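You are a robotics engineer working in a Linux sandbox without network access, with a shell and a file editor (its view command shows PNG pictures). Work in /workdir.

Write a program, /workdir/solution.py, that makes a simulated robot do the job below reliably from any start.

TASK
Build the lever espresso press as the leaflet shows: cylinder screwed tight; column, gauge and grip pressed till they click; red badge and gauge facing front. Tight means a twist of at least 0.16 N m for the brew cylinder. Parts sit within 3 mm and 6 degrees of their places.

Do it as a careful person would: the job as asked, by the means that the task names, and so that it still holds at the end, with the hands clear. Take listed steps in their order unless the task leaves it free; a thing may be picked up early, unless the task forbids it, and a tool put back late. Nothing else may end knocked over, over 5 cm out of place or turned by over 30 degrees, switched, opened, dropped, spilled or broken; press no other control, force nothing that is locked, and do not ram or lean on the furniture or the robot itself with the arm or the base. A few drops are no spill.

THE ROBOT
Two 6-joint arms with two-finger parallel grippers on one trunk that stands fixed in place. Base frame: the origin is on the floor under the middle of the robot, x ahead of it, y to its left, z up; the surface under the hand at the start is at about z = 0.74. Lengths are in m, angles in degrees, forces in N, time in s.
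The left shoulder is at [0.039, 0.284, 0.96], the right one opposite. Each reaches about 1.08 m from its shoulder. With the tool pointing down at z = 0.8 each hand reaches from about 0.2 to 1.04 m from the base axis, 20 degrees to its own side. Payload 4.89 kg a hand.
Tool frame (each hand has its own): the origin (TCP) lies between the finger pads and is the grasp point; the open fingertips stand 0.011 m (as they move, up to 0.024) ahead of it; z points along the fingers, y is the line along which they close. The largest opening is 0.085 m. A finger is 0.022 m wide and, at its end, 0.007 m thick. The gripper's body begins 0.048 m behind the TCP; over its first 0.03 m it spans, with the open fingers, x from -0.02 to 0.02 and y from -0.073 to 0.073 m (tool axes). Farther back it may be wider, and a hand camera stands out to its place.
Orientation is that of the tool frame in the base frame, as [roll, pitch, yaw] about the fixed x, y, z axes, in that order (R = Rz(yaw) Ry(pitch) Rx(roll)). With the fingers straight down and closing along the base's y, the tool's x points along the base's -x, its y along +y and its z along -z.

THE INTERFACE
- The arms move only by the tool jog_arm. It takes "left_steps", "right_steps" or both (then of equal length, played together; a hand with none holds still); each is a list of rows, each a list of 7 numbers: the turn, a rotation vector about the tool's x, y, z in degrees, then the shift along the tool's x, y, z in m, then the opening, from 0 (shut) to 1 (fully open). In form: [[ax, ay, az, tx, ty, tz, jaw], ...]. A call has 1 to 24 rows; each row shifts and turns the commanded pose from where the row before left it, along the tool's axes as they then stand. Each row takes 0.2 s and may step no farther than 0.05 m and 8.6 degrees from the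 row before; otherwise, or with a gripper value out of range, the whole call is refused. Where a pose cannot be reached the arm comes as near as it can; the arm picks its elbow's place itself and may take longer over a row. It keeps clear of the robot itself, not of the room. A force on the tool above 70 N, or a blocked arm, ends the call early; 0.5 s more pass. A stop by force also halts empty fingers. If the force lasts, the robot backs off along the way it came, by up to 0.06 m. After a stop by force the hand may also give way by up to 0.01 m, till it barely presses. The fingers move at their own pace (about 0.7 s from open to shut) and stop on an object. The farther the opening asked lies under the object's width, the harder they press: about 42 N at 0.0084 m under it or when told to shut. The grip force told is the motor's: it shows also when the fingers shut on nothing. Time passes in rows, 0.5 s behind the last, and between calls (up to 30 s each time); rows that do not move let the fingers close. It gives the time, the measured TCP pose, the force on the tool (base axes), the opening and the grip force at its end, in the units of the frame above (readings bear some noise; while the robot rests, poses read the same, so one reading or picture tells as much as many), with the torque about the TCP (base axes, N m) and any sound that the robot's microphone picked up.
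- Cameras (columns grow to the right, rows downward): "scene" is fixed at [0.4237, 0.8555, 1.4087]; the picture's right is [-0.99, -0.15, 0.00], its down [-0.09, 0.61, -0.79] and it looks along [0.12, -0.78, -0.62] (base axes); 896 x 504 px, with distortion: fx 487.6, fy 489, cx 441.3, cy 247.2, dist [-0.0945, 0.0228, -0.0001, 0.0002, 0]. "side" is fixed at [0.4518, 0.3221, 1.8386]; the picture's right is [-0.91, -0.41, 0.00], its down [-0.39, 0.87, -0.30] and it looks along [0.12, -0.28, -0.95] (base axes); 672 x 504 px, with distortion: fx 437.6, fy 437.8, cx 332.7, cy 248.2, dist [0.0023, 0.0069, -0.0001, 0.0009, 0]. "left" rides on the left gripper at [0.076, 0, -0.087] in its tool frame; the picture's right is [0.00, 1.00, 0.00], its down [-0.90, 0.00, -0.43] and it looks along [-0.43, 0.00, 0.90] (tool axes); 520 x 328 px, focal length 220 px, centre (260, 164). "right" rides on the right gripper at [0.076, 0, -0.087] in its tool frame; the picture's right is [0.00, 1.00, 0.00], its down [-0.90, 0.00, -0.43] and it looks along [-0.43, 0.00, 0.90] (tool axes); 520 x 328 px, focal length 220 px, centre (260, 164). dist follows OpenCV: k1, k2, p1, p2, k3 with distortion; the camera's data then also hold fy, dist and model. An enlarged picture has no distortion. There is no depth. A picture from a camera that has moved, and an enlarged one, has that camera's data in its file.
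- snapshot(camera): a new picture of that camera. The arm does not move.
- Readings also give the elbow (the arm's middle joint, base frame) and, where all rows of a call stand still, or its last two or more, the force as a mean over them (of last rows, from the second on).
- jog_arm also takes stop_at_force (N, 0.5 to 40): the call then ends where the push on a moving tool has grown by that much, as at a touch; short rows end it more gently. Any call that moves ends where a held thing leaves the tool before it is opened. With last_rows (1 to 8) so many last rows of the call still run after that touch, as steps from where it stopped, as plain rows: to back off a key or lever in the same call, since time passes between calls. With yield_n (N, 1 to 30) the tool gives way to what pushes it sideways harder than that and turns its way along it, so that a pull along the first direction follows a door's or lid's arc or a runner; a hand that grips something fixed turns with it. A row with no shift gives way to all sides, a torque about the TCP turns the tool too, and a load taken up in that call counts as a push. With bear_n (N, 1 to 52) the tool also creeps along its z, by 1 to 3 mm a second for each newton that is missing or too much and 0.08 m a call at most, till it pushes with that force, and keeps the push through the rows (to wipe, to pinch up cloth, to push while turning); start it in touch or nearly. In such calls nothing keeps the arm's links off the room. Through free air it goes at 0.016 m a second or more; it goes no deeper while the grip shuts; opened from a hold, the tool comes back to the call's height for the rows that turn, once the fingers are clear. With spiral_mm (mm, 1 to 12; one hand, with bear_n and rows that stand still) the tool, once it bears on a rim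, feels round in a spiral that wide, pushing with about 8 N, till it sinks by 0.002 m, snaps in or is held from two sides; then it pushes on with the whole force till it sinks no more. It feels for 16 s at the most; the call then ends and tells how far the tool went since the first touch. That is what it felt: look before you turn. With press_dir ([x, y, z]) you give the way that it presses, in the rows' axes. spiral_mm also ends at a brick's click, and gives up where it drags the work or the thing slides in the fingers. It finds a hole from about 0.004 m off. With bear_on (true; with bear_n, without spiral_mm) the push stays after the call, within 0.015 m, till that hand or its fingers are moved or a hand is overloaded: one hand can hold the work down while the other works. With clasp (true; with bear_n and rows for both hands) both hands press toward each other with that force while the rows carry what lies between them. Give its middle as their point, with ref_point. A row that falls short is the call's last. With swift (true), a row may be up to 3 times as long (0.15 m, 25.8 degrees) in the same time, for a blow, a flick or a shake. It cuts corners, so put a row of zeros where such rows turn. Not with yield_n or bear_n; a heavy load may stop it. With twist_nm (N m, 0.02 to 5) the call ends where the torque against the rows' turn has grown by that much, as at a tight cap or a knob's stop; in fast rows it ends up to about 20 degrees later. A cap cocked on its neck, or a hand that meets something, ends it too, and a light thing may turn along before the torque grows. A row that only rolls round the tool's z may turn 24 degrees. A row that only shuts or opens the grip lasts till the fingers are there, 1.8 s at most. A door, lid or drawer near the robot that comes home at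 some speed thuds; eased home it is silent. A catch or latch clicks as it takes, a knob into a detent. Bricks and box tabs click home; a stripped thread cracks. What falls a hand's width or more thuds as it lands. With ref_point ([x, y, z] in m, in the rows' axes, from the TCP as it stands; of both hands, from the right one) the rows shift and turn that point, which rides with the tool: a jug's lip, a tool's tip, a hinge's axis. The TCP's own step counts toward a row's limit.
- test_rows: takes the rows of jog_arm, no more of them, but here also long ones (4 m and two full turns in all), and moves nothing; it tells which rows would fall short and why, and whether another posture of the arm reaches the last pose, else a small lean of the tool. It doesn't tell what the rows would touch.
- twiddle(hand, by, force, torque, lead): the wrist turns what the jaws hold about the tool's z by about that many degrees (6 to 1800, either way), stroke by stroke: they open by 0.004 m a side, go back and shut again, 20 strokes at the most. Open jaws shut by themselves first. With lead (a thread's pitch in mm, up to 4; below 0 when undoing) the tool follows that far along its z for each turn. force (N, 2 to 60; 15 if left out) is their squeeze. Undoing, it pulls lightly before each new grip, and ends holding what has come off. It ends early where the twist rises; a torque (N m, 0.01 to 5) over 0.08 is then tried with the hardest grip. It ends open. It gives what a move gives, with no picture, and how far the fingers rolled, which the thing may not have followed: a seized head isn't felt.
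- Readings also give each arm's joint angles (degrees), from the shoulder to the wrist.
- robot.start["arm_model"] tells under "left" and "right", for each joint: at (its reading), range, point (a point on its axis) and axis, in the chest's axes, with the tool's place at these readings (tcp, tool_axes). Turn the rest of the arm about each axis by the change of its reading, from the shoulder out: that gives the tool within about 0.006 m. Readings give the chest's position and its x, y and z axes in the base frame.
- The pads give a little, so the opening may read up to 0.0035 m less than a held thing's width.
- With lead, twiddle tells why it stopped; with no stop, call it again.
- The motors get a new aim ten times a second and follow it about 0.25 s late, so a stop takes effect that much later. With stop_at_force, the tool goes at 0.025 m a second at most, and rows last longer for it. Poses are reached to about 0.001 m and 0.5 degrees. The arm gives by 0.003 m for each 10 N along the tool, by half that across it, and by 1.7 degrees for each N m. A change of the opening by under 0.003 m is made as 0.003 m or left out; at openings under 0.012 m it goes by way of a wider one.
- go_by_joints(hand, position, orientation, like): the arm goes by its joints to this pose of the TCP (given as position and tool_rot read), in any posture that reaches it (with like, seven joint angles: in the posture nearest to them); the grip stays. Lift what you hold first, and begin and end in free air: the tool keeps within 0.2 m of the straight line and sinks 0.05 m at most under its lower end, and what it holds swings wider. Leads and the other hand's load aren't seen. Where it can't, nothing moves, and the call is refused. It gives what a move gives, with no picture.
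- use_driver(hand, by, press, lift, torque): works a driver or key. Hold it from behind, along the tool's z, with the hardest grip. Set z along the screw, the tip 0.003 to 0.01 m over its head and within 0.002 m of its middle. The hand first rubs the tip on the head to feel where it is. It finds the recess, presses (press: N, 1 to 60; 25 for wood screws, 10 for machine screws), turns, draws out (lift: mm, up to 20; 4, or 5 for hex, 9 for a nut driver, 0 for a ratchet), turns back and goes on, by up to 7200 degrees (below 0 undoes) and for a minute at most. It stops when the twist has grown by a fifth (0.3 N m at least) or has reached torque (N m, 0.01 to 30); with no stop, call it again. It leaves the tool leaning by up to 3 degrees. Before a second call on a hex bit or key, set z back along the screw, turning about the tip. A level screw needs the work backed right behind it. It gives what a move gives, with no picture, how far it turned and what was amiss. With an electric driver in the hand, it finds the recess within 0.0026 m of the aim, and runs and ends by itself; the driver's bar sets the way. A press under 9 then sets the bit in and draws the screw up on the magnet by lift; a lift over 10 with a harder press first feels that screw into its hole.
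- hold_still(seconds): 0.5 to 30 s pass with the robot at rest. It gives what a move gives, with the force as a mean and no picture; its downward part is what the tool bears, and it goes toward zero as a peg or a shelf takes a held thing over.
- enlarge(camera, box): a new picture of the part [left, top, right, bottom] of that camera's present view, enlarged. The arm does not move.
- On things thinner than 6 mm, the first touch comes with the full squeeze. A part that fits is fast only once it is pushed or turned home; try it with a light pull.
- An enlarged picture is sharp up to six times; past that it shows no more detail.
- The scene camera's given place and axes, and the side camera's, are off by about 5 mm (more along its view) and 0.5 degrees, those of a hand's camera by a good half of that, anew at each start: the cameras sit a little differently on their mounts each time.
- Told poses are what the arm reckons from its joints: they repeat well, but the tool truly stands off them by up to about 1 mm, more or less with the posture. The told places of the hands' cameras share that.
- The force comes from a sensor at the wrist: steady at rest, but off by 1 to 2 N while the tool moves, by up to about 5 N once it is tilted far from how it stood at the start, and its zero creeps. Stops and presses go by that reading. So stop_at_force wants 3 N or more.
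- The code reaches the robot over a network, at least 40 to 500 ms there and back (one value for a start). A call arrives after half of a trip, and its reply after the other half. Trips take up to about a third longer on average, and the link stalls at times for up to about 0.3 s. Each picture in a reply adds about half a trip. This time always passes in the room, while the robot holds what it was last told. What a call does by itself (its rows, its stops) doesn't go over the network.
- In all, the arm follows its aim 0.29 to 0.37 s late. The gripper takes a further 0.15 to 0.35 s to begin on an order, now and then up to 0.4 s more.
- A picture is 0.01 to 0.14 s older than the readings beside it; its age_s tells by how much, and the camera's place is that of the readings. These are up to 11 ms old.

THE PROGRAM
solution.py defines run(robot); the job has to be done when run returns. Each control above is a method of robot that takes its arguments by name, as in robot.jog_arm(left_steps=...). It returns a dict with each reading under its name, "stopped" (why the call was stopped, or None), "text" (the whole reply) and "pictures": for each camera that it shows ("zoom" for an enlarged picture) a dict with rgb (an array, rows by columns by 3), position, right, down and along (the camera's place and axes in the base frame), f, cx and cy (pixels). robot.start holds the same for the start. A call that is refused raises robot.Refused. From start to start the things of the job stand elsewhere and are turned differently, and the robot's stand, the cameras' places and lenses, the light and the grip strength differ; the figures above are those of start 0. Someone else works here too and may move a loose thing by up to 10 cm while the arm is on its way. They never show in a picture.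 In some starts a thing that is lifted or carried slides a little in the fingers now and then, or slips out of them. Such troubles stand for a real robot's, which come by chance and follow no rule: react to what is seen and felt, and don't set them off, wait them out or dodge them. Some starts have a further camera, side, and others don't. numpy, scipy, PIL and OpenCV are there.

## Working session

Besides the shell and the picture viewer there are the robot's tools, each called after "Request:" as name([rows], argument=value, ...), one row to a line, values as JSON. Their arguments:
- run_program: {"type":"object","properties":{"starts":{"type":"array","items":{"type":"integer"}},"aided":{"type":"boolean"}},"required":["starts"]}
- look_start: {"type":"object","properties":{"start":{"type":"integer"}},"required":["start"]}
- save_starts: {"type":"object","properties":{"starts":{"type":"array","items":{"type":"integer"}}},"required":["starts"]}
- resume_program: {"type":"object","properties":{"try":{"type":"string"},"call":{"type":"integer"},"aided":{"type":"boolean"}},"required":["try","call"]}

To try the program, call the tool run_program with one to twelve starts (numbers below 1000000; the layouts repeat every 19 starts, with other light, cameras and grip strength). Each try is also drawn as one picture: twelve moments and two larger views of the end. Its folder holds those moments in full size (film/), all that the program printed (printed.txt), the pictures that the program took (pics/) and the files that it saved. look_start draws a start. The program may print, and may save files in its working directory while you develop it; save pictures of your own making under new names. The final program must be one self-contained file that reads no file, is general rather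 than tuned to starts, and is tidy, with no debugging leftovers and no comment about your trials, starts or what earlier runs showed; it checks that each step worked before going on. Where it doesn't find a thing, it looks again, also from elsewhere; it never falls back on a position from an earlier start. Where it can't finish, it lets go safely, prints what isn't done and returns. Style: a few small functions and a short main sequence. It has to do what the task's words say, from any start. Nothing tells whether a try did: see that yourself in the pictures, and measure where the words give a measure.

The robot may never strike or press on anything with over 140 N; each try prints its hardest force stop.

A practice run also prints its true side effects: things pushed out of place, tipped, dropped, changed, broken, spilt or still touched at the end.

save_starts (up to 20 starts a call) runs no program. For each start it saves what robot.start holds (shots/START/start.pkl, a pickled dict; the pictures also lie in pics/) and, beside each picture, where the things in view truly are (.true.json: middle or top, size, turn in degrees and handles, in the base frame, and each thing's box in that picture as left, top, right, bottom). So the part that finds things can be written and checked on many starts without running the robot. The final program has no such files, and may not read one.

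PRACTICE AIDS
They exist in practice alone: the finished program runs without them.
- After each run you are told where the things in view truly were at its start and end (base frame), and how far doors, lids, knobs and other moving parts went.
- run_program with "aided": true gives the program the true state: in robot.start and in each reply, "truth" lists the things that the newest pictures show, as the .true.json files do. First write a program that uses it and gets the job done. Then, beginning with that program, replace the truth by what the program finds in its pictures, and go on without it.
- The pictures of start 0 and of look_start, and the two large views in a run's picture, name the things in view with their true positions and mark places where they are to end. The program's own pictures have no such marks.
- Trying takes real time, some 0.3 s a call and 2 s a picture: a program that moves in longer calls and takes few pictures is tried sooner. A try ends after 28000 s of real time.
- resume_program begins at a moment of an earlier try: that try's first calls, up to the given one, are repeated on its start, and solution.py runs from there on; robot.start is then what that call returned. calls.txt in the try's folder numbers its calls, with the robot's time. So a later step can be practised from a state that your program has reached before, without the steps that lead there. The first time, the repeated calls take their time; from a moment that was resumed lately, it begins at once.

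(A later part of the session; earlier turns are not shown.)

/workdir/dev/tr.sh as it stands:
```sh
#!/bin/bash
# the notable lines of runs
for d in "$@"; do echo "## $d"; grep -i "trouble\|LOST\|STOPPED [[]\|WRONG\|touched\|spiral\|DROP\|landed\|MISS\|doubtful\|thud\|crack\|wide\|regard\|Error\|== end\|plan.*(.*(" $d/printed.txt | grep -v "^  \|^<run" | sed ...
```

Request:
run_program(starts=[34,36,37,38], aided=true)

```text
start 34: the program ran to its end; ended at 1635 s after 848 calls; force stops 0; side effects: none; picture: runs/032_start34/film.png
truly, at the start (base frame, m): press foot middle [0.586, 0.027, 0.765], turned -87.0 degrees; drip pan middle [0.438, 0.44, 0.757], turned -8.0 degrees; drip grate middle [0.522, 0.407, 0.753], turned -19.0 degrees; enamel beaker middle [0.414, 0.286, 0.774], turned 165.0 degrees; brew arm middle [0.569, 0.196, 0.767], turned 117.0 degrees; press basket middle [0.65, -0.366, 0.76], turned 52.0 degrees; shower plate middle [0.468, -0.224, 0.753], turned -87.0 degrees; heat sleeve middle [0.554, -0.137, 0.764], turned -87.0 degrees; piston middle [0.552, -0.207, 0.782], turned -1.0 degrees; lever middle [0.625, -0.206, 0.759], turned 3.0 degrees; hinge pin middle [0.681, -0.277, 0.758], turned -177.0 degrees; column middle [0.678, 0.366, 0.765], turned 103.0 degrees; brew cylinder middle [0.484, -0.353, 0.777], turned -75.0 degrees; pressure gauge middle [0.581, -0.284, 0.758], turned 46.0 degrees; lever grip middle [0.676, -0.156, 0.762], turned 3.0 degrees; lever board middle [0.568, -0.224, 0.749], turned -87.0 degrees
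truly, at the end (base frame, m): press foot middle [0.547, 0.034, 0.765], turned -91.0 degrees; drip pan middle [0.529, 0.035, 0.766], turned -91.0 degrees; drip grate middle [0.53, 0.036, 0.773], turned -91.0 degrees; enamel beaker middle [0.53, 0.036, 0.803], turned 136.0 degrees; brew arm middle [0.561, 0.018, 0.869], turned -91.0 degrees; press basket middle [0.53, 0.034, 0.858], turned -147.0 degrees; shower plate middle [0.53, 0.034, 0.873], turned -72.0 degrees; heat sleeve middle [0.529, 0.034, 0.897], turned -92.0 degrees; piston middle [0.529, 0.035, 0.911], turned 23.0 degrees; lever middle [0.536, 0.034, 0.953], turned -91.0 degrees; hinge pin middle [0.604, 0.024, 0.955], turned 168.0 degrees; column middle [0.605, 0.034, 0.863], turned -91.0 degrees; brew cylinder middle [0.529, 0.034, 0.893], turned 147.0 degrees; pressure gauge middle [0.529, -0.022, 0.892], turned -91.0 degrees; lever grip middle [0.455, 0.035, 0.951], turned -91.0 degrees; frame board middle [0.538, 0.32, 0.757], turned -92.0 degrees
8 -0.09] [ 0.1   0.04 -0.03] vs truth [-0.8  0.8  0.4] tilt 91
[714] lever: advance left -0.0 [-1.3  0.5 -0.5]
[715] lever: backed [-0.25 -0.08  0.23] [-1.5  0.7 -1.5]
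[722] lever: check [0.79 0.72] moved [ 0.57 -0.01 -0.73] [0.12 0.17 1.53] vs truth [ 0.2 -0.6  0.3] tilt 92
[722] == pin clock 1397 cpu 193
[730] pin: inspect 0.76 0.70 moved [ 1.51 -0.02  0.25] [ -2.63   3.19 -78.63] vs truth [ 0.3  0.2 -0.1] tilt 90
[730] pin: plan right(4,0)
[733] pin: pre-grasp 0.63 moved [-0.09 -0.21  0.39] [ 0.2  -0.17 -0.  ] vs truth [ 0.3  0.6 -0.3] tilt 90
[740] pin: width 17.6 of 17.7 force [-0.6  0.5 -0.8]
[745] pin: line up [0.61 0.72] moved [-0.08 -0.45 -1.3 ] [-0.12 -0.34  0.06] vs truth [-0.1 -0.1  0.2] tilt 91
[752] pin: line up [0.65 0.72] moved [-0.03  0.21  0.28] [ 0.4  -0.01  0.05] vs truth [ 0.3 -0.   0.4] tilt 91
[760] pin: advance left 0.0 [ 0.8 -1.4 -0.8]
[768] pin: check [0.73 0.8 ] moved [ 0.34 -0.74  0.21] [-0.56  0.04 -0.03] vs truth [ 0.4  0.7 -0.6] tilt 92
[768] == grip clock 1477 cpu 201
[776] grip: inspect 0.77 0.62 moved [-0.07 -0.22  0.66] [ 1.52  0.32 -8.07] vs truth [-0.5  0.2 -0.1] tilt 90
[776] grip: plan right(6,2)
[779] grip: pre-grasp 0.71 moved [ 0.14 -0.33 -0.77] [-0.48  0.12 -0.05] vs truth [-0.5  0.9 -0.4] tilt 90
[786] grip: width 26.0 of 25.8 force [ 0.  -0.3 -0.6]
[793] grip: line up [0.77 0.75 0.64] moved [0.16 0.61 0.81] [0.96 0.05 0.12] vs truth [ 0.5 -0.5  0.2] tilt 93
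[800] grip: line up [0.75 0.72 0.71] moved [-0.1  -0.14 -0.1 ] [ 0.12 -0.01  0.05] vs truth [ 0.8 -0.5  0.4] tilt 92
[806] grip: advance left 2.9 [-0.7  0.4 -1.7]
[815] grip: squeeze left 2.9 [-4.4  0.  -0.5] [5.8 2.6 1. ]
[816] grip: squeeze left 3.0 [-4.9  0.2  0. ] [8.5 0.2 1. ]
[817] grip: squeeze left 2.8 [-8.4 -0.5  0.6] [10.8  2.   1.1]
[818] grip: squeeze left 2.8 [-11.   -0.2   0.9] [13.7 -0.3  1. ]
[819] grip: squeeze left 2.7 [-15.   -0.3   0.5] [18.8 -0.9  1.2]
[820] grip: squeeze left 2.6 [-17.5   0.3   1.1] [21.   0.6  1.1]
[821] grip: squeeze left 2.5 [-19.6  -0.3   1.4] [24.1 -1.3  1. ]
   [822] SOUND ['heard: snap']
[822] grip: squeeze left 1.6 [-19.1   0.5   0.4] [28.7 -2.1  1. ]
[823] grip: relax [-10.3   0.3   0.1] [13.6 -0.2  0.9]
[839] grip: check [0.71 0.75 0.77] moved [ 0.18 -0.31  1.6 ] [ 0.54  0.08 -0.31] vs truth [ 0.7 -0.3  0. ] tilt 92
[839] == review clock 1609 cpu 214
[847] review: check [0.62 0.76] moved [-0.9  -0.46  0.05] [-0.35 -0.45  0.3 ] vs truth [ 0.7 -0.2 -0.2] tilt 0
The press is built.
[847] == end clock 1628 cpu 217

start 36: the program ran to its end; ended at 1691 s after 819 calls; force stops 0; side effects: none; picture: runs/032_start36/film.png
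truly, at the start (base frame, m): press foot middle [0.716, 0.042, 0.765], turned 95.0 degrees; drip pan middle [0.485, 0.382, 0.757], turned -125.0 degrees; drip grate middle [0.56, 0.241, 0.753], turned 4.0 degrees; enamel beaker middle [0.496, 0.116, 0.765], turned -157.0 degrees; brew arm middle [0.715, 0.238, 0.766], turned 32.0 degrees; press basket middle [0.523, -0.208, 0.764], turned -92.0 degrees; shower plate middle [0.536, -0.285, 0.753], turned -24.0 degrees; heat sleeve middle [0.607, -0.175, 0.764], turned -62.0 degrees; piston middle [0.608, -0.301, 0.782], turned -92.0 degrees; lever middle [0.679, -0.287, 0.759], turned -2.0 degrees; hinge pin middle [0.729, -0.363, 0.758], turned 178.0 degrees; column middle [0.76, 0.399, 0.762], turned -174.0 degrees; brew cylinder middle [0.521, -0.383, 0.777], turned -92.0 degrees; pressure gauge middle [0.656, -0.422, 0.758], turned 174.0 degrees; lever grip middle [0.733, -0.242, 0.762], turned -2.0 degrees; lever board middle [0.62, -0.301, 0.749], turned -92.0 degrees
truly, at the end (base frame, m): press foot middle [0.551, -0.007, 0.765], turned -90.0 degrees; drip pan middle [0.533, -0.006, 0.766], turned -90.0 degrees; drip grate middle [0.534, -0.006, 0.773], turned 89.0 degrees; enamel beaker middle [0.535, -0.006, 0.803], turned 139.0 degrees; brew arm middle [0.564, -0.023, 0.869], turned -90.0 degrees; press basket middle [0.534, -0.007, 0.858], turned -78.0 degrees; shower plate middle [0.533, -0.007, 0.873], turned 9.0 degrees; heat sleeve middle [0.533, -0.007, 0.897], turned -50.0 degrees; piston middle [0.533, -0.007, 0.911], turned -59.0 degrees; lever middle [0.54, -0.007, 0.953], turned -90.0 degrees; hinge pin middle [0.609, -0.017, 0.955], turned 170.0 degrees; column middle [0.609, -0.007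, 0.863], turned -90.0 degrees; brew cylinder middle [0.533, -0.007, 0.893], turned 133.0 degrees; pressure gauge middle [0.533, -0.063, 0.892], turned -90.0 degrees; lever grip middle [0.459, -0.006, 0.951], turned -90.0 degrees; lever board middle [0.62, -0.301, 0.749], turned -92.0 degrees
9  0.02] [ 0.01 -0.01 -0.76] vs truth [ 0.5  1.3 -0.2] tilt 92
[682] lever: advance left -0.7 [ 0.1  0.7 -0.6]
[683] lever: backed [ 0.28 -0.7  -0.32] [ 0.   0.8 -0.8]
[690] lever: check [0.78 0.7 ] moved [ 0.94 -0.3  -0.97] [-0.01  0.3   1.55] vs truth [0.  0.4 0. ] tilt 91
[690] == pin clock 1427 cpu 190
[699] pin: inspect 0.74 0.63 moved [-0.59  6.07  0.09] [-7.61 -2.15  4.93] vs truth [ 0.   0.7 -0.5] tilt 90
[699] pin: plan right(5,0)
[703] pin: pre-grasp 0.67 moved [ 0.14 -0.03  0.47] [ 0.23 -0.22  0.01] vs truth [-0.1  1.2 -0.5] tilt 90
[710] pin: width 17.6 of 17.7 force [ 0.3  0.3 -1.3]
[715] pin: line up [0.62 0.72] moved [-0.02 -0.7  -0.51] [-0.05 -0.59 -0.07] vs truth [0.3 0.9 0.3] tilt 91
[722] pin: line up [0.61 0.72] moved [-0.01  0.3   0.22] [-0.24  0.1  -0.1 ] vs truth [0.1 1.  0.1] tilt 91
[730] pin: advance left 0.0 [ 1.1 -1.1 -0.7]
[738] pin: check [0.73 0.77] moved [ 0.21 -0.27 -0.33] [-0.71  0.25  0.05] vs truth [-1.   1.  -0.2] tilt 92
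[738] == grip clock 1521 cpu 198
[747] grip: inspect 0.78 0.63 moved [-0.48  0.86  0.71] [ 0.17  0.06 -2.96] vs truth [-0.3  1.1 -0.1] tilt 90
[747] grip: plan right(2,2)
[750] grip: pre-grasp 0.80 moved [ 0.36 -0.17 -0.05] [-0.1   0.09 -0.02] vs truth [ 0.1  1.2 -0.3] tilt 90
[757] grip: width 25.6 of 25.8 force [ 0.7  0.6 -0.9]
[764] grip: line up [0.79 0.79 0.67] moved [-0.28  0.45  0.5 ] [-0.01  0.08 -0.05] vs truth [ 0.4 -0.1  0.4] tilt 92
[771] grip: line up [0.81 0.79 0.73] moved [-0.08 -0.01  0.3 ] [ 0.08 -0.04  0.01] vs truth [-0.1 -0.   0.3] tilt 91
[779] grip: advance left 2.8 [-0.5  0.2 -0.4]
[788] grip: squeeze left 2.5 [-4.   0.4 -0.2] [ 4.7 -1.6 -0.4]
[789] grip: squeeze left 2.5 [-4.1  0.6 -0.4] [ 6.1 -1.   0.7]
[790] grip: squeeze left 2.4 [-8.5  0.1  0.8] [10.9 -1.  -0.1]
[791] grip: squeeze left 2.5 [-11.    0.3   1.2] [15.7 -1.7 -0.3]
[792] grip: squeeze left 2.3 [-14.7   0.9   1.4] [19.3 -3.7 -0.3]
[793] grip: squeeze left 2.3 [-14.9   0.7   1.2] [20.8 -2.6 -0.1]
[794] grip: squeeze left 2.2 [-18.7   0.1   2.1] [25.8 -3.5 -0.1]
   [795] SOUND ['heard: snap']
[795] grip: squeeze left 1.3 [-19.8  -0.1   1.7] [28.  -5.2 -0.4]
[796] grip: relax [-9.8  0.6  0.4] [13.7 -3.7 -0.5]
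[808] grip: check [0.77 0.71 0.8 ] moved [ 0.17 -0.15  1.  ] [ 0.01 -0.17 -0.12] vs truth [ 0.4 -0.2 -0.1] tilt 92
[808] == review clock 1660 cpu 207
[816] review: check [0.55 0.78] moved [-0.75 -0.5   0.32] [-0.5  -0.27  0.51] vs truth [-0.9  1.1  0.2] tilt 0
The press is built.
[816] == end clock 1678 cpu 210

start 37: the program ran to its end; ended at 1969 s after 893 calls; force stops 0; side effects: none; picture: runs/032_start37/film.png
truly, at the start (base frame, m): press foot middle [0.762, 0.018, 0.765], turned -91.0 degrees; drip pan middle [0.855, 0.357, 0.755], turned 1.0 degrees; drip grate middle [0.625, 0.379, 0.753], turned -81.0 degrees; enamel beaker middle [0.519, 0.21, 0.765], turned 93.0 degrees; brew arm middle [0.749, 0.221, 0.766], turned -17.0 degrees; press basket middle [0.635, -0.12, 0.764], turned -95.0 degrees; shower plate middle [0.602, -0.205, 0.753], turned 18.0 degrees; heat sleeve middle [0.724, -0.13, 0.764], turned -95.0 degrees; piston middle [0.692, -0.268, 0.782], turned 167.0 degrees; lever middle [0.785, -0.208, 0.759], turned -5.0 degrees; hinge pin middle [0.831, -0.287, 0.758], turned 175.0 degrees; column middle [0.811, 0.442, 0.762], turned 88.0 degrees; brew cylinder middle [0.559, -0.349, 0.772], turned -156.0 degrees; pressure gauge middle [0.7, -0.332, 0.758], turned -106.0 degrees; lever grip middle [0.842, -0.166, 0.762], turned -5.0 degrees; frame board middle [0.707, 0.291, 0.757], turned -88.0 degrees
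truly, at the end (base frame, m): press foot middle [0.613, 0.037, 0.765], turned -90.0 degrees; drip pan middle [0.596, 0.037, 0.766], turned 90.0 degrees; drip grate middle [0.595, 0.037, 0.773], turned -90.0 degrees; enamel beaker middle [0.595, 0.037, 0.803], turned 74.0 degrees; brew arm middle [0.626, 0.02, 0.869], turned -90.0 degrees; press basket middle [0.595, 0.037, 0.858], turned -72.0 degrees; shower plate middle [0.596, 0.037, 0.874], turned 42.0 degrees; heat sleeve middle [0.595, 0.036, 0.897], turned -73.0 degrees; piston middle [0.594, 0.036, 0.911], turned -163.0 degrees; lever middle [0.601, 0.037, 0.953], turned -90.0 degrees; hinge pin middle [0.67, 0.027, 0.955], turned 10.0 degrees; column middle [0.67, 0.036, 0.863], turned -90.0 degrees; brew cylinder middle [0.595, 0.036, 0.893], turned 73.0 degrees; pressure gauge middle [0.595, -0.02, 0.892], turned -90.0 degrees; lever grip middle [0.52, 0.037, 0.951], turned -90.0 degrees
 [-0.06 -0.19 -0.39] [-1.5  0.   0.6]
[754] lever: check [0.74 0.64] moved [ 0.49  0.01 -0.9 ] [-0.14  0.22  1.97] vs truth [ 0.8 -0.   0.4] tilt 92
[754] == pin clock 1667 cpu 236
[767] pin: inspect 0.50 0.64 moved [ 2.12  1.63 -0.26] [ 3.21  4.86 96.  ] vs truth [-0.7  0.  -1.6] tilt 90
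[774] pin: wide vs truth [ 1.4 -0.2 -3.3] tilt 90
[774] pin: spot [ 0.83 -0.28  0.75]
[780] pin: inspect 0.73 0.70 moved [ 1.14  8.49 -4.38] [ 1.35 -5.52 -7.03] vs truth [-0.1  0.9 -0.6] tilt 90
[780] pin: plan right(8,15)
[784] pin: pre-grasp 0.65 moved [ 0.3  -0.32 -0.03] [ 0.2   0.15 -0.  ] vs truth [-0.4  0.9 -1. ] tilt 90
[787] pin: width 17.9 of 17.7 force [ 0.  -0.1  0.1]
[793] pin: line up [0.57 0.67] moved [-0.25  0.53  0.4 ] [ 0.01 -0.02  0.05] vs truth [-0.   0.9  0.2] tilt 91
[800] pin: line up [0.58 0.66] moved [ 0.48  0.04 -0.21] [ 0.28 -0.45  0.03] vs truth [-0.2  0.8 -0.3] tilt 91
[808] pin: advance left 0.1 [-0.5 -1.6  1.3]
[813] pin: check [0.66 0.65] moved [ 0.21 -0.21 -0.14] [-0.29 -0.47  0.01] vs truth [ 0.   0.3 -0.2] tilt 92
[813] == grip clock 1795 cpu 251
[823] grip: inspect 0.68 0.58 moved [ 0.24  0.98 -0.27] [ 1.5   0.28 -2.41] vs truth [ 0.6  1.  -0.4] tilt 90
[823] grip: plan right(1,2)
[826] grip: pre-grasp 0.78 moved [-0.63  0.03  0.19] [-0.33  0.25 -0.06] vs truth [-0.   0.9 -0.4] tilt 90
[829] grip: width 25.5 of 25.8 force [-0.1  0.   0.9]
[836] grip: line up [0.79 0.69 0.48] moved [0.1  0.96 1.03] [1.49 0.41 0.04] vs truth [0.1 0.8 0.7] tilt 93
[843] grip: line up [0.8  0.69 0.53] moved [-0.18 -0.53 -0.15] [ 0.15 -0.06  0.14] vs truth [ 0.3 -0.1  0. ] tilt 91
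[848] grip: advance left 2.8 [-1.4 -0.7  0.3]
[857] grip: squeeze left 2.9 [-2.8  0.2  0.2] [ 4.3  0.2 -0.7]
[858] grip: squeeze left 2.8 [-6.8 -0.5  1.3] [ 7.5  0.7 -0.3]
[859] grip: squeeze left 2.8 [-9.8 -0.8  1.9] [11.4 -0.5 -0.1]
[860] grip: squeeze left 2.7 [-12.6  -0.7   2.1] [14.8 -2.4  0. ]
[861] grip: squeeze left 2.7 [-12.4  -0.7   2.3] [15.6 -0.1 -0.3]
[862] grip: squeeze left 2.5 [-16.4  -0.9   2.9] [19.3 -1.4 -0.4]
   [863] SOUND ['heard: snap']
[863] grip: squeeze left 1.6 [-17.5  -1.2   4.3] [22.7 -2.8  0. ]
[864] grip: relax [-9.6  0.   2.4] [11.6 -1.3 -0.2]
[883] grip: check [0.62 0.7  0.77] moved [-0.22 -1.04  0.57] [ 0.92  0.2  -0.5 ] vs truth [ 1.7 -0.1 -0.5] tilt 92
[883] == review clock 1939 cpu 261
[892] review: check [0.55 0.67] moved [-0.77 -0.28 -0.02] [ 0.03  0.36 -0.05] vs truth [-0.3  0.6 -0.1] tilt 0
The press is built.
[892] == end clock 1962 cpu 264

start 38: the program ran to its end; ended at 1638 s after 774 calls; force stops 0; side effects: none; picture: runs/032_start38/film.png
truly, at the start (base frame, m): press foot middle [0.715, 0.056, 0.765], turned -104.0 degrees; drip pan middle [0.656, 0.422, 0.757], turned 158.0 degrees; drip grate middle [0.533, 0.433, 0.75], turned 114.0 degrees; enamel beaker middle [0.465, 0.251, 0.765], turned 85.0 degrees; brew arm middle [0.8, 0.232, 0.766], turned 23.0 degrees; press basket middle [0.507, -0.113, 0.762], turned -32.0 degrees; shower plate middle [0.688, -0.353, 0.753], turned 128.0 degrees; heat sleeve middle [0.625, -0.099, 0.762], turned -7.0 degrees; piston middle [0.668, -0.261, 0.782], turned 152.0 degrees; lever middle [0.713, -0.224, 0.759], turned 0.0 degrees; hinge pin middle [0.766, -0.298, 0.758], turned -180.0 degrees; column middle [0.661, 0.284, 0.766], turned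 -153.0 degrees; brew cylinder middle [0.567, -0.219, 0.777], turned 159.0 degrees; pressure gauge middle [0.805, -0.369, 0.754], turned -142.0 degrees; lever grip middle [0.766, -0.177, 0.762], turned 0.0 degrees; frame board middle [0.67, 0.311, 0.757], turned -93.0 degrees
truly, at the end (base frame, m): press foot middle [0.568, 0.035, 0.765], turned -90.0 degrees; drip pan middle [0.551, 0.035, 0.766], turned 89.0 degrees; drip grate middle [0.551, 0.036, 0.773], turned 90.0 degrees; enamel beaker middle [0.551, 0.035, 0.803], turned 141.0 degrees; brew arm middle [0.581, 0.019, 0.869], turned -90.0 degrees; press basket middle [0.551, 0.035, 0.859], turned -25.0 degrees; shower plate middle [0.551, 0.035, 0.874], turned 164.0 degrees; heat sleeve middle [0.55, 0.035, 0.897], turned -60.0 degrees; piston middle [0.55, 0.036, 0.911], turned -174.0 degrees; lever middle [0.557, 0.035, 0.953], turned -90.0 degrees; hinge pin middle [0.626, 0.025, 0.955], turned 171.0 degrees; column middle [0.626, 0.035, 0.863], turned -90.0 degrees; brew cylinder middle [0.55, 0.035, 0.893], turned 17.0 degrees; pressure gauge middle [0.55, -0.021, 0.892], turned -91.0 degrees; lever grip middle [0.476, 0.035, 0.951], turned -90.0 degrees; lever board middle [0.655, -0.24, 0.749], turned -90.0 degrees
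er: width 12.0 of 11.6 force [-0.3  0.2 -0.3]
[636] lever: line up [0.84 0.79] moved [-0.6   0.86  0.79] [-0.36 -0.24  0.91] vs truth [-0.3  0.2  0. ] tilt 92
[643] lever: line up [0.8  0.78] moved [ 0.24 -0.49 -0.2 ] [0.04 0.13 0.38] vs truth [ 0.1 -0.4  0.2] tilt 92
[651] lever: advance left -0.3 [-0.2 -0.4  0.1]
[652] lever: backed [ 0.2  -0.17 -0.44] [-0.9 -0.3 -0.1]
[659] lever: check [0.82 0.75] moved [ 0.08  0.11 -0.77] [-0.21 -0.22  1.36] vs truth [-0.2 -0.2  0.5] tilt 92
[659] == pin clock 1396 cpu 157
[668] pin: inspect 0.77 0.72 moved [-0.06 -0.06  0.11] [-0.02 -0.02 -0.9 ] vs truth [-0.5  0.4 -1.1] tilt 90
[668] pin: plan right(6,15)
[671] pin: pre-grasp 0.67 moved [0.43 0.15 0.4 ] [ 0.08  0.17 -0.  ] vs truth [-0.9  0.8 -1. ] tilt 90
[675] pin: width 17.5 of 17.7 force [ 0.4 -0.2  0.2]
[680] pin: line up [0.66 0.71] moved [ 0.1   0.87 -0.38] [-0.72 -0.45 -0.13] vs truth [-0.1  0.8  0.3] tilt 92
[687] pin: line up [0.67 0.72] moved [-0.    0.14 -0.05] [ 0.29 -0.17 -0.08] vs truth [-0.7  0.1 -0.1] tilt 91
[695] pin: advance left 0.1 [ 0.4 -1.3 -0.5]
[703] pin: check [0.77 0.77] moved [ 0.16 -0.46 -0.27] [-0.58 -0.39  0.  ] vs truth [ 0.2  0.5 -0.4] tilt 92
[703] == grip clock 1486 cpu 165
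[712] grip: inspect 0.75 0.67 moved [0.21 1.02 1.25] [ 2.84  0.3  -8.47] vs truth [-0.   0.  -0.2] tilt 90
[712] grip: plan right(1,2)
[715] grip: pre-grasp 0.77 moved [-0.64  0.55 -0.42] [-0.2  -0.2  -0.06] vs truth [-0.7  0.4  0.4] tilt 90
[722] grip: width 25.7 of 25.8 force [-0.5 -0.2  0.1]
[729] grip: line up [0.82 0.75 0.59] moved [-0.48  0.32  0.2 ] [0.17 0.33 0.1 ] vs truth [ 0.3 -0.5  0.3] tilt 92
[736] grip: line up [0.85 0.75 0.69] moved [-0.01 -0.04 -0.45] [ 0.02 -0.1   0.12] vs truth [0.7 0.3 0.7] tilt 91
[744] grip: advance left 2.7 [-1.7  0.1 -0.4]
[753] grip: squeeze left 2.7 [-3.8  0.8  0.1] [ 6.  -0.2 -0.3]
[754] grip: squeeze left 2.6 [-7.1  0.7  0.5] [ 6.3 -0.2 -0.6]
[755] grip: squeeze left 2.5 [-10.    1.3   0.5] [11.3  0.  -0.4]
[756] grip: squeeze left 2.6 [-12.1   0.5   1. ] [14.2 -1.5 -0.3]
   [757] SOUND ['heard: snap']
[757] grip: squeeze left 1.7 [-13.7   0.3   1.3] [18.5 -2.  -0.6]
[758] grip: relax [-6.5  1.3  0. ] [11.  -0.2 -0.7]
[768] grip: check [0.72 0.72 0.85] moved [0.23 0.06 1.46] [-0.23  0.06  0.08] vs truth [ 0.2 -0.5  0.8] tilt 92
[768] == review clock 1618 cpu 174
[773] review: check [0.62 0.82] moved [0.2  0.03 0.03] [ 0.07  0.28 -0.49] vs truth [0.3 0.4 0. ] tilt 0
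The press is built.
[773] == end clock 1630 cpu 176
```

```bash
cd /workdir; W=150 bash dev/tr.sh runs/032_start*; grep -h "stroke\|bear " runs/032_start3[67]/printed.txt | cut -c1-200
```

```text
## runs/032_start34
[57] explore: doubtful ['pan', 'pin']
[128] pan: spiral {'spiral_mm': 3} left -0.5 [-1.6 -8.5  4.3] : [-0.0012, 0.0007, -0.0011]
[166] grate: spiral {'spiral_mm': 3} left 0.4 [0.8 0.9 0.7] : [-0.0012, 0.0009, -0.0046] SANK
[304] arm: spiral {'spiral_mm': 3} left -0.0 [0.9 1.8 1.6] : [0.0006, -0.0004, 0.0] SANK
[323] basket: LOST at [ 0.67 -0.38  0.78] width 24.8 stopped in row 5 (right hand): the held thing left the tool
Trouble: the basket slipped out of the fingers.
[613] piston: spiral {'spiral_mm': 3} left 1.4 [-1.3 -1.   1.5] : [-0.0024, -0.0021, 0.0006] SANK
[627] gauge: plan right(15,53) left(51,1)
[847] == end clock 1628 cpu 217
## runs/032_start36
[56] explore: doubtful []
Trouble: the beaker is not where it was.
[259] column: spiral {'spiral_mm': 3} left 0.3 [ 2.3 -0.9 -2.7] : [0.0007, 0.0007, -0.0289] SANK
[568] piston: spiral {'spiral_mm': 3} left 1.0 [ 0.5 -0.1  0.7] : [0.0003, 0.0001, -0.0403] SANK
[582] gauge: plan right(0,45) left(45,1)
[816] == end clock 1678 cpu 210
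## runs/032_start37
[56] explore: doubtful ['beaker']
[99] pan: LOST at [0.78 0.06 0.82] width 43.7 stopped in row 2 (left hand): the held thing left the tool
Trouble: the pan slipped out of the fingers.
[166] grate: LOST at [0.64 0.35 0.78] width 1.7 stopped in row 6 (left hand): the held thing left the tool
Trouble: the grate slipped out of the fingers.
[254] column: plan left(21,48) right(56,15)
[359] arm: spiral {} left -0.1 [-1.4  0.6  4.3] 
[547] sleeve: LOST at [ 0.69 -0.11  0.78] width 5.3 stopped in row 6 (right hand): the held thing left the tool
Trouble: the sleeve slipped out of the fingers.
[646] gauge: plan right(0,45) left(45,1)
[700] gauge: spiral {'spiral_mm': 3} left 2.1 [1.9 0.2 0.3] : [-0.0021, 0.0001, 0.0004] SANK
[747] lever: spiral {'spiral_mm': 3} left -0.2 [-1.5 -0.5  1.4] : [0.0016, -0.0008, -0.0222] SANK
[774] pin: wide vs truth [ 1.4 -0.2 -3.3] tilt 90
[892] == end clock 1962 cpu 264
## runs/032_start38
[57] explore: doubtful ['pin']
[120] pan: spiral {'spiral_mm': 3} left 0.2 [-3.6  1.8  8.1] : [-0.0005, -0.0006, -0.0002]
[287] arm: spiral {'spiral_mm': 3} left 77.0 [-1.8 -2.7 -1.1] 
[563] gauge: plan right(22,39) left(36,1)
[773] == end clock 1630 cpu 176
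[272] column: bear 15 z 992.2 force [ 0.1 -0.2 14.7] 
[273] column: bear 28 z 991.2 force [-0.6  3.2 26.9] heard: snap
[447] cylinder: stroke 90 z 917.2 force [1.2 0.1 5.2] moment [-0.1   0.21 -0.01] [-0.06  0.27  0.05] 
[452] cylinder: stroke 90 z 917.1 force [ 0.8 -0.4  4.9] moment [-0.08  0.13  0.  ] [0.01 0.17 0.04] 
[460] cylinder: stroke 90 z 917.2 force [ 0.9 -3.9  2.7] moment [-0.03  0.15  0.  ] [-0.27  0.37  0.04] 
[468] cylinder: stroke 90 z 916.7 force [1.2 0.4 2.6] moment [-0.06  0.15 -0.01] [-0.06  0.18  0.04] 
[472] cylinder: stroke 90 z 916.9 force [-0.6 -1.   3.2] moment [-0.04  0.06  0.  ] [0.   0.13 0.03] 
[480] cylinder: stroke 71 z 917.9 force [2.3 0.6 0. ] moment [-0.06  0.12  0.  ] [-0.1   0.24 -0.14] stopped in row 16 (right hand): the torque grew by the amount asked
[484] cylinder: stroke 10 z 917.9 force [ 1.1 -0.1  0.2] moment [-0.02  0.17 -0.01] [ 0.01  0.14 -0.25] stopped in row 8 (right hand): the torque grew by the amount asked
[633] gauge: bear 15 z 919.3 force [ 0.1  0.  14.7] 
[634] gauge: bear 28 z 918.9 force [-1.8  1.3 27.3] 
[635] gauge: bear 40 z 917.4 force [-3.9  3.6 38.8] heard: snap
[315] column: bear 15 z 992.6 force [ 0.   0.8 15.6] 
[316] column: bear 28 z 991.9 force [-3.8  2.5 28.9] heard: snap
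[483] cylinder: stroke 90 z 916.7 force [ 1.5 -3.8  3.3] moment [0.05 0.01 0.  ] [-0.15  0.07  0.03] 
[488] cylinder: stroke 90 z 917.0 force [-2.1 -2.5  3.5] moment [-0.01  0.01 -0.02] [-0.06 -0.05  0.02] 
[496] cylinder: stroke 90 z 916.8 force [-0.4 -0.6  5.3] moment [ 0.04  0.06 -0.01] [ 0.05 -0.03  0.02] 
[503] cylinder: stroke 90 z 917.1 force [-2.2 -3.8  3.3] moment [-0.01 -0.02 -0.03] [ 0.05 -0.06  0.01] 
[511] cylinder: stroke 90 z 917.3 force [ 1.1 -3.8  2.5] moment [ 0.    0.06 -0.01] [ 0.03 -0.14  0.01] 
[519] cylinder: stroke 69 z 917.1 force [0.1 0.  0.5] moment [-0.02 -0.04 -0.05] [-0.02 -0.01 -0.16] stopped in row 15 (right hand): the torque grew by the amount asked
[527] cylinder: stroke 11 z 917.2 force [-0.2 -0.3  0.7] moment [0.05 0.03 0.  ] [ 0.03 -0.04 -0.14] stopped in row 9 (right hand): the torque grew by the amount asked
[702] gauge: bear 15 z 923.2 force [ 0.3  1.  13.8] 
[703] gauge: bear 28 z 921.7 force [-0.2  2.  26. ] heard: snap
```

```bash
cd /workdir && grep -h -B1 "spiral" runs/03[12]_start*/printed.txt | grep -v "^--" | cut -c1-135 | sed 's/the [a-z]* tool went since the first touch//; s/{.spiral_mm.: 3}/S/' | paste - - | awk '{$1=""; print}' | sort | cut -c1-200
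```

```text
 arm: advance left 113.3 [-1. -0.1 -3.4] [325] arm: spiral left 33.9 [-2.5 0.5 -3. ]
 arm: advance left 114.3 [ 0.2 -2.9 -2.7] [312] arm: spiral left 34.4 [-0.8 -2.7 -2.5]
 arm: advance left 114.4 [-0.3 0. -2.2] [287] arm: spiral S left 77.0 [-1.8 -2.7 -1.1]
 arm: advance left 25.1 [ 1.7 1.4 -1.1] [304] arm: spiral S left -0.0 [0.9 1.8 1.6] : [0.0006, -0.0004, 0.0] | stopped i
 arm: advance left 3.4 [-0.6 -0.4 -3.8] [359] arm: spiral {} left -0.1 [-1.4 0.6 4.3]
 arm: advance left 4.2 [-0.1 1.4 -1.9] [369] arm: spiral left -0.5 [ 0.5 1.6 -2.7] : [0.0001, -0.0001, 0.0] | stopped in row 4 (left
 basket: advance left 40.6 [ 0.1 -0.1 6.6] [623] basket: spiral left 40.4 [3.3 3.2 4.4] : [0.0, -0.003, 0.0] | stops so far: 56, the harde
 basket: advance left 40.7 [ 0.3 -1.1 4.4] [699] basket: spiral left 40.5 [2.4 0.1 3.1] : [0.0001, -0.0029, 0.0] | stops so far: 70, the h
 basket: advance left 40.7 [1.2 0.8 5.5] [661] basket: spiral left 40.8 [2.2 2. 3.4] : [0.0001, -0.0029, 0.0] | stops so far: 63, the h
 basket: advance left 40.9 [2.1 0.1 6.9] [356] basket: spiral left 40.6 [3.1 0.8 3.6] : [-0.0002, -0.003, 0.0] | stops so far: 7, the ha
 basket: advance left 41.1 [ 1.2 -0.7 6.9] [395] basket: spiral left 41.1 [2.1 2.9 3.5] : [0.0008, -0.003, 0.0001] | stops so far: 14, the
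 basket: advance left 41.1 [1.6 0.2 5.6] [547] basket: spiral left 41.0 [3.3 1.4 4.8] : [0.0, -0.0024, 0.0] | stops so far: 42, the hard
 basket: advance left 41.2 [ 0.8 -1.4 5.7] [471] basket: spiral left 41.2 [3.4 3.7 5.5] : [-0.0002, -0.0028, 0.0] | stops so far: 28, the
 basket: advance left 41.2 [ 1.1 -0.1 7.1] [433] basket: spiral left 41.1 [2.3 2.6 3.5] : [0.0002, -0.0032, 0.0001] | stops so far: 21, th
 basket: advance left 41.2 [1.1 1.5 6.6] [585] basket: spiral left 40.9 [1.7 2.3 0.2] : [-0.0009, -0.0037, 0.0] | stops so far: 49, the
 basket: advance left 41.2 [2.8 0.7 7.3] [509] basket: spiral left 41.1 [0.8 2.4 0.8] : [-0.0001, -0.0033, 0.0001] | stops so far: 35, t
 column: advance left 29.8 [ 2.8 -1.7 -3.7] [259] column: spiral S left 0.3 [ 2.3 -0.9 -2.7] : [0.0007, 0.0007, -0.0289] | s
 gauge: advance left 6.1 [-0.5 0.9 -0.2] [631] gauge: spiral left 1.7 [0.6 2.3 0.9] : [-0.0013, -0.0005, 0.0001] | stopped in row 4 (lef
 gauge: advance left 6.5 [-0.3 0.8 -0.3] [700] gauge: spiral S left 2.1 [1.9 0.2 0.3] : [-0.0021, 0.0001, 0.0004] | stopp
 grate: advance left 5.0 [-1.3 0.2 0.8] [181] grate: spiral left 0.4 [-0.2 0.8 1.2] : [-0.0008, -0.0019, -0.0042] | stopped in row 4
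 grate: advance left 5.4 [0.6 0.7 0.8] [166] grate: spiral S left 0.4 [0.8 0.9 0.7] : [-0.0012, 0.0009, -0.0046] | stop
 grate: advance left 6.3 [-0.6 -0.3 0.3] [156] grate: spiral left 1.4 [-0.5 -0.3 0.5] : [-0.0017, 0.0011, -0.005] | stopped in row 4 (l
 lever: advance left 22.6 [-1. -0.6 1.4] [747] lever: spiral S left -0.2 [-1.5 -0.5 1.4] : [0.0016, -0.0008, -0.0222] |
 lever: advance left 22.7 [ 0. -0.6 1.4] [695] lever: spiral left -0.3 [-0.6 -0.3 1.7] : [0.0007, 0.0013, -0.0224] | stopped in row 4
 lever: advance left 22.8 [ 0.6 -0.4 0.3] [768] lever: spiral left 0.1 [ 0.1 -0.5 0.7] : [0.0004, 0.0014, -0.0221] | stopped in row 4 (l
 lever: advance left 23.2 [-1. -1.2 1.7] [707] lever: spiral left 0.6 [-0.6 -0.4 0.4] : [0.0013, 0.0008, -0.0221] | stopped in row 4 (
 lever: advance left 5.0 [-0.8 -0.1 -0.3] [719] lever: spiral left 0.5 [-2.2 -3.4 3.7] : [-0.0031, -0.0017, -0.0004]
 pan: advance left 4.0 [1. 0.5 0.1] [128] pan: spiral S left -0.5 [-1.6 -8.5 4.3] : [-0.0012, 0.0007, -0.0011]
 pan: advance left 4.7 [-0.9 -0.3 0. ] [120] pan: spiral S left 0.2 [-3.6 1.8 8.1] : [-0.0005, -0.0006, -0.0002]
 pin: advance left 26.0 [-0.4 -1. 0.2] [812] pin: spiral left 0.0 [-0.3 -1.2 0.1] : [0.0001, 0.0261, 0.0001] | stopped in row 4 (rig
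 pin: advance left 27.2 [ 0.1 -2. 0.5] [754] pin: spiral left 0.1 [ 0.1 -2.4 1. ] : [-0.0003, 0.0271, 0.001] | stopped in row 4 (rig
 piston: advance left 41.0 [ 1.1 -0.2 -0.9] [568] piston: spiral S left 1.0 [ 0.5 -0.1 0.7] : [0.0003, 0.0001, -0.0403] |
 piston: advance left 41.1 [ 0.3 -0.9 -0.8] [613] piston: spiral S left 1.4 [-1.3 -1. 1.5] : [-0.0024, -0.0021, 0.0006] |
```

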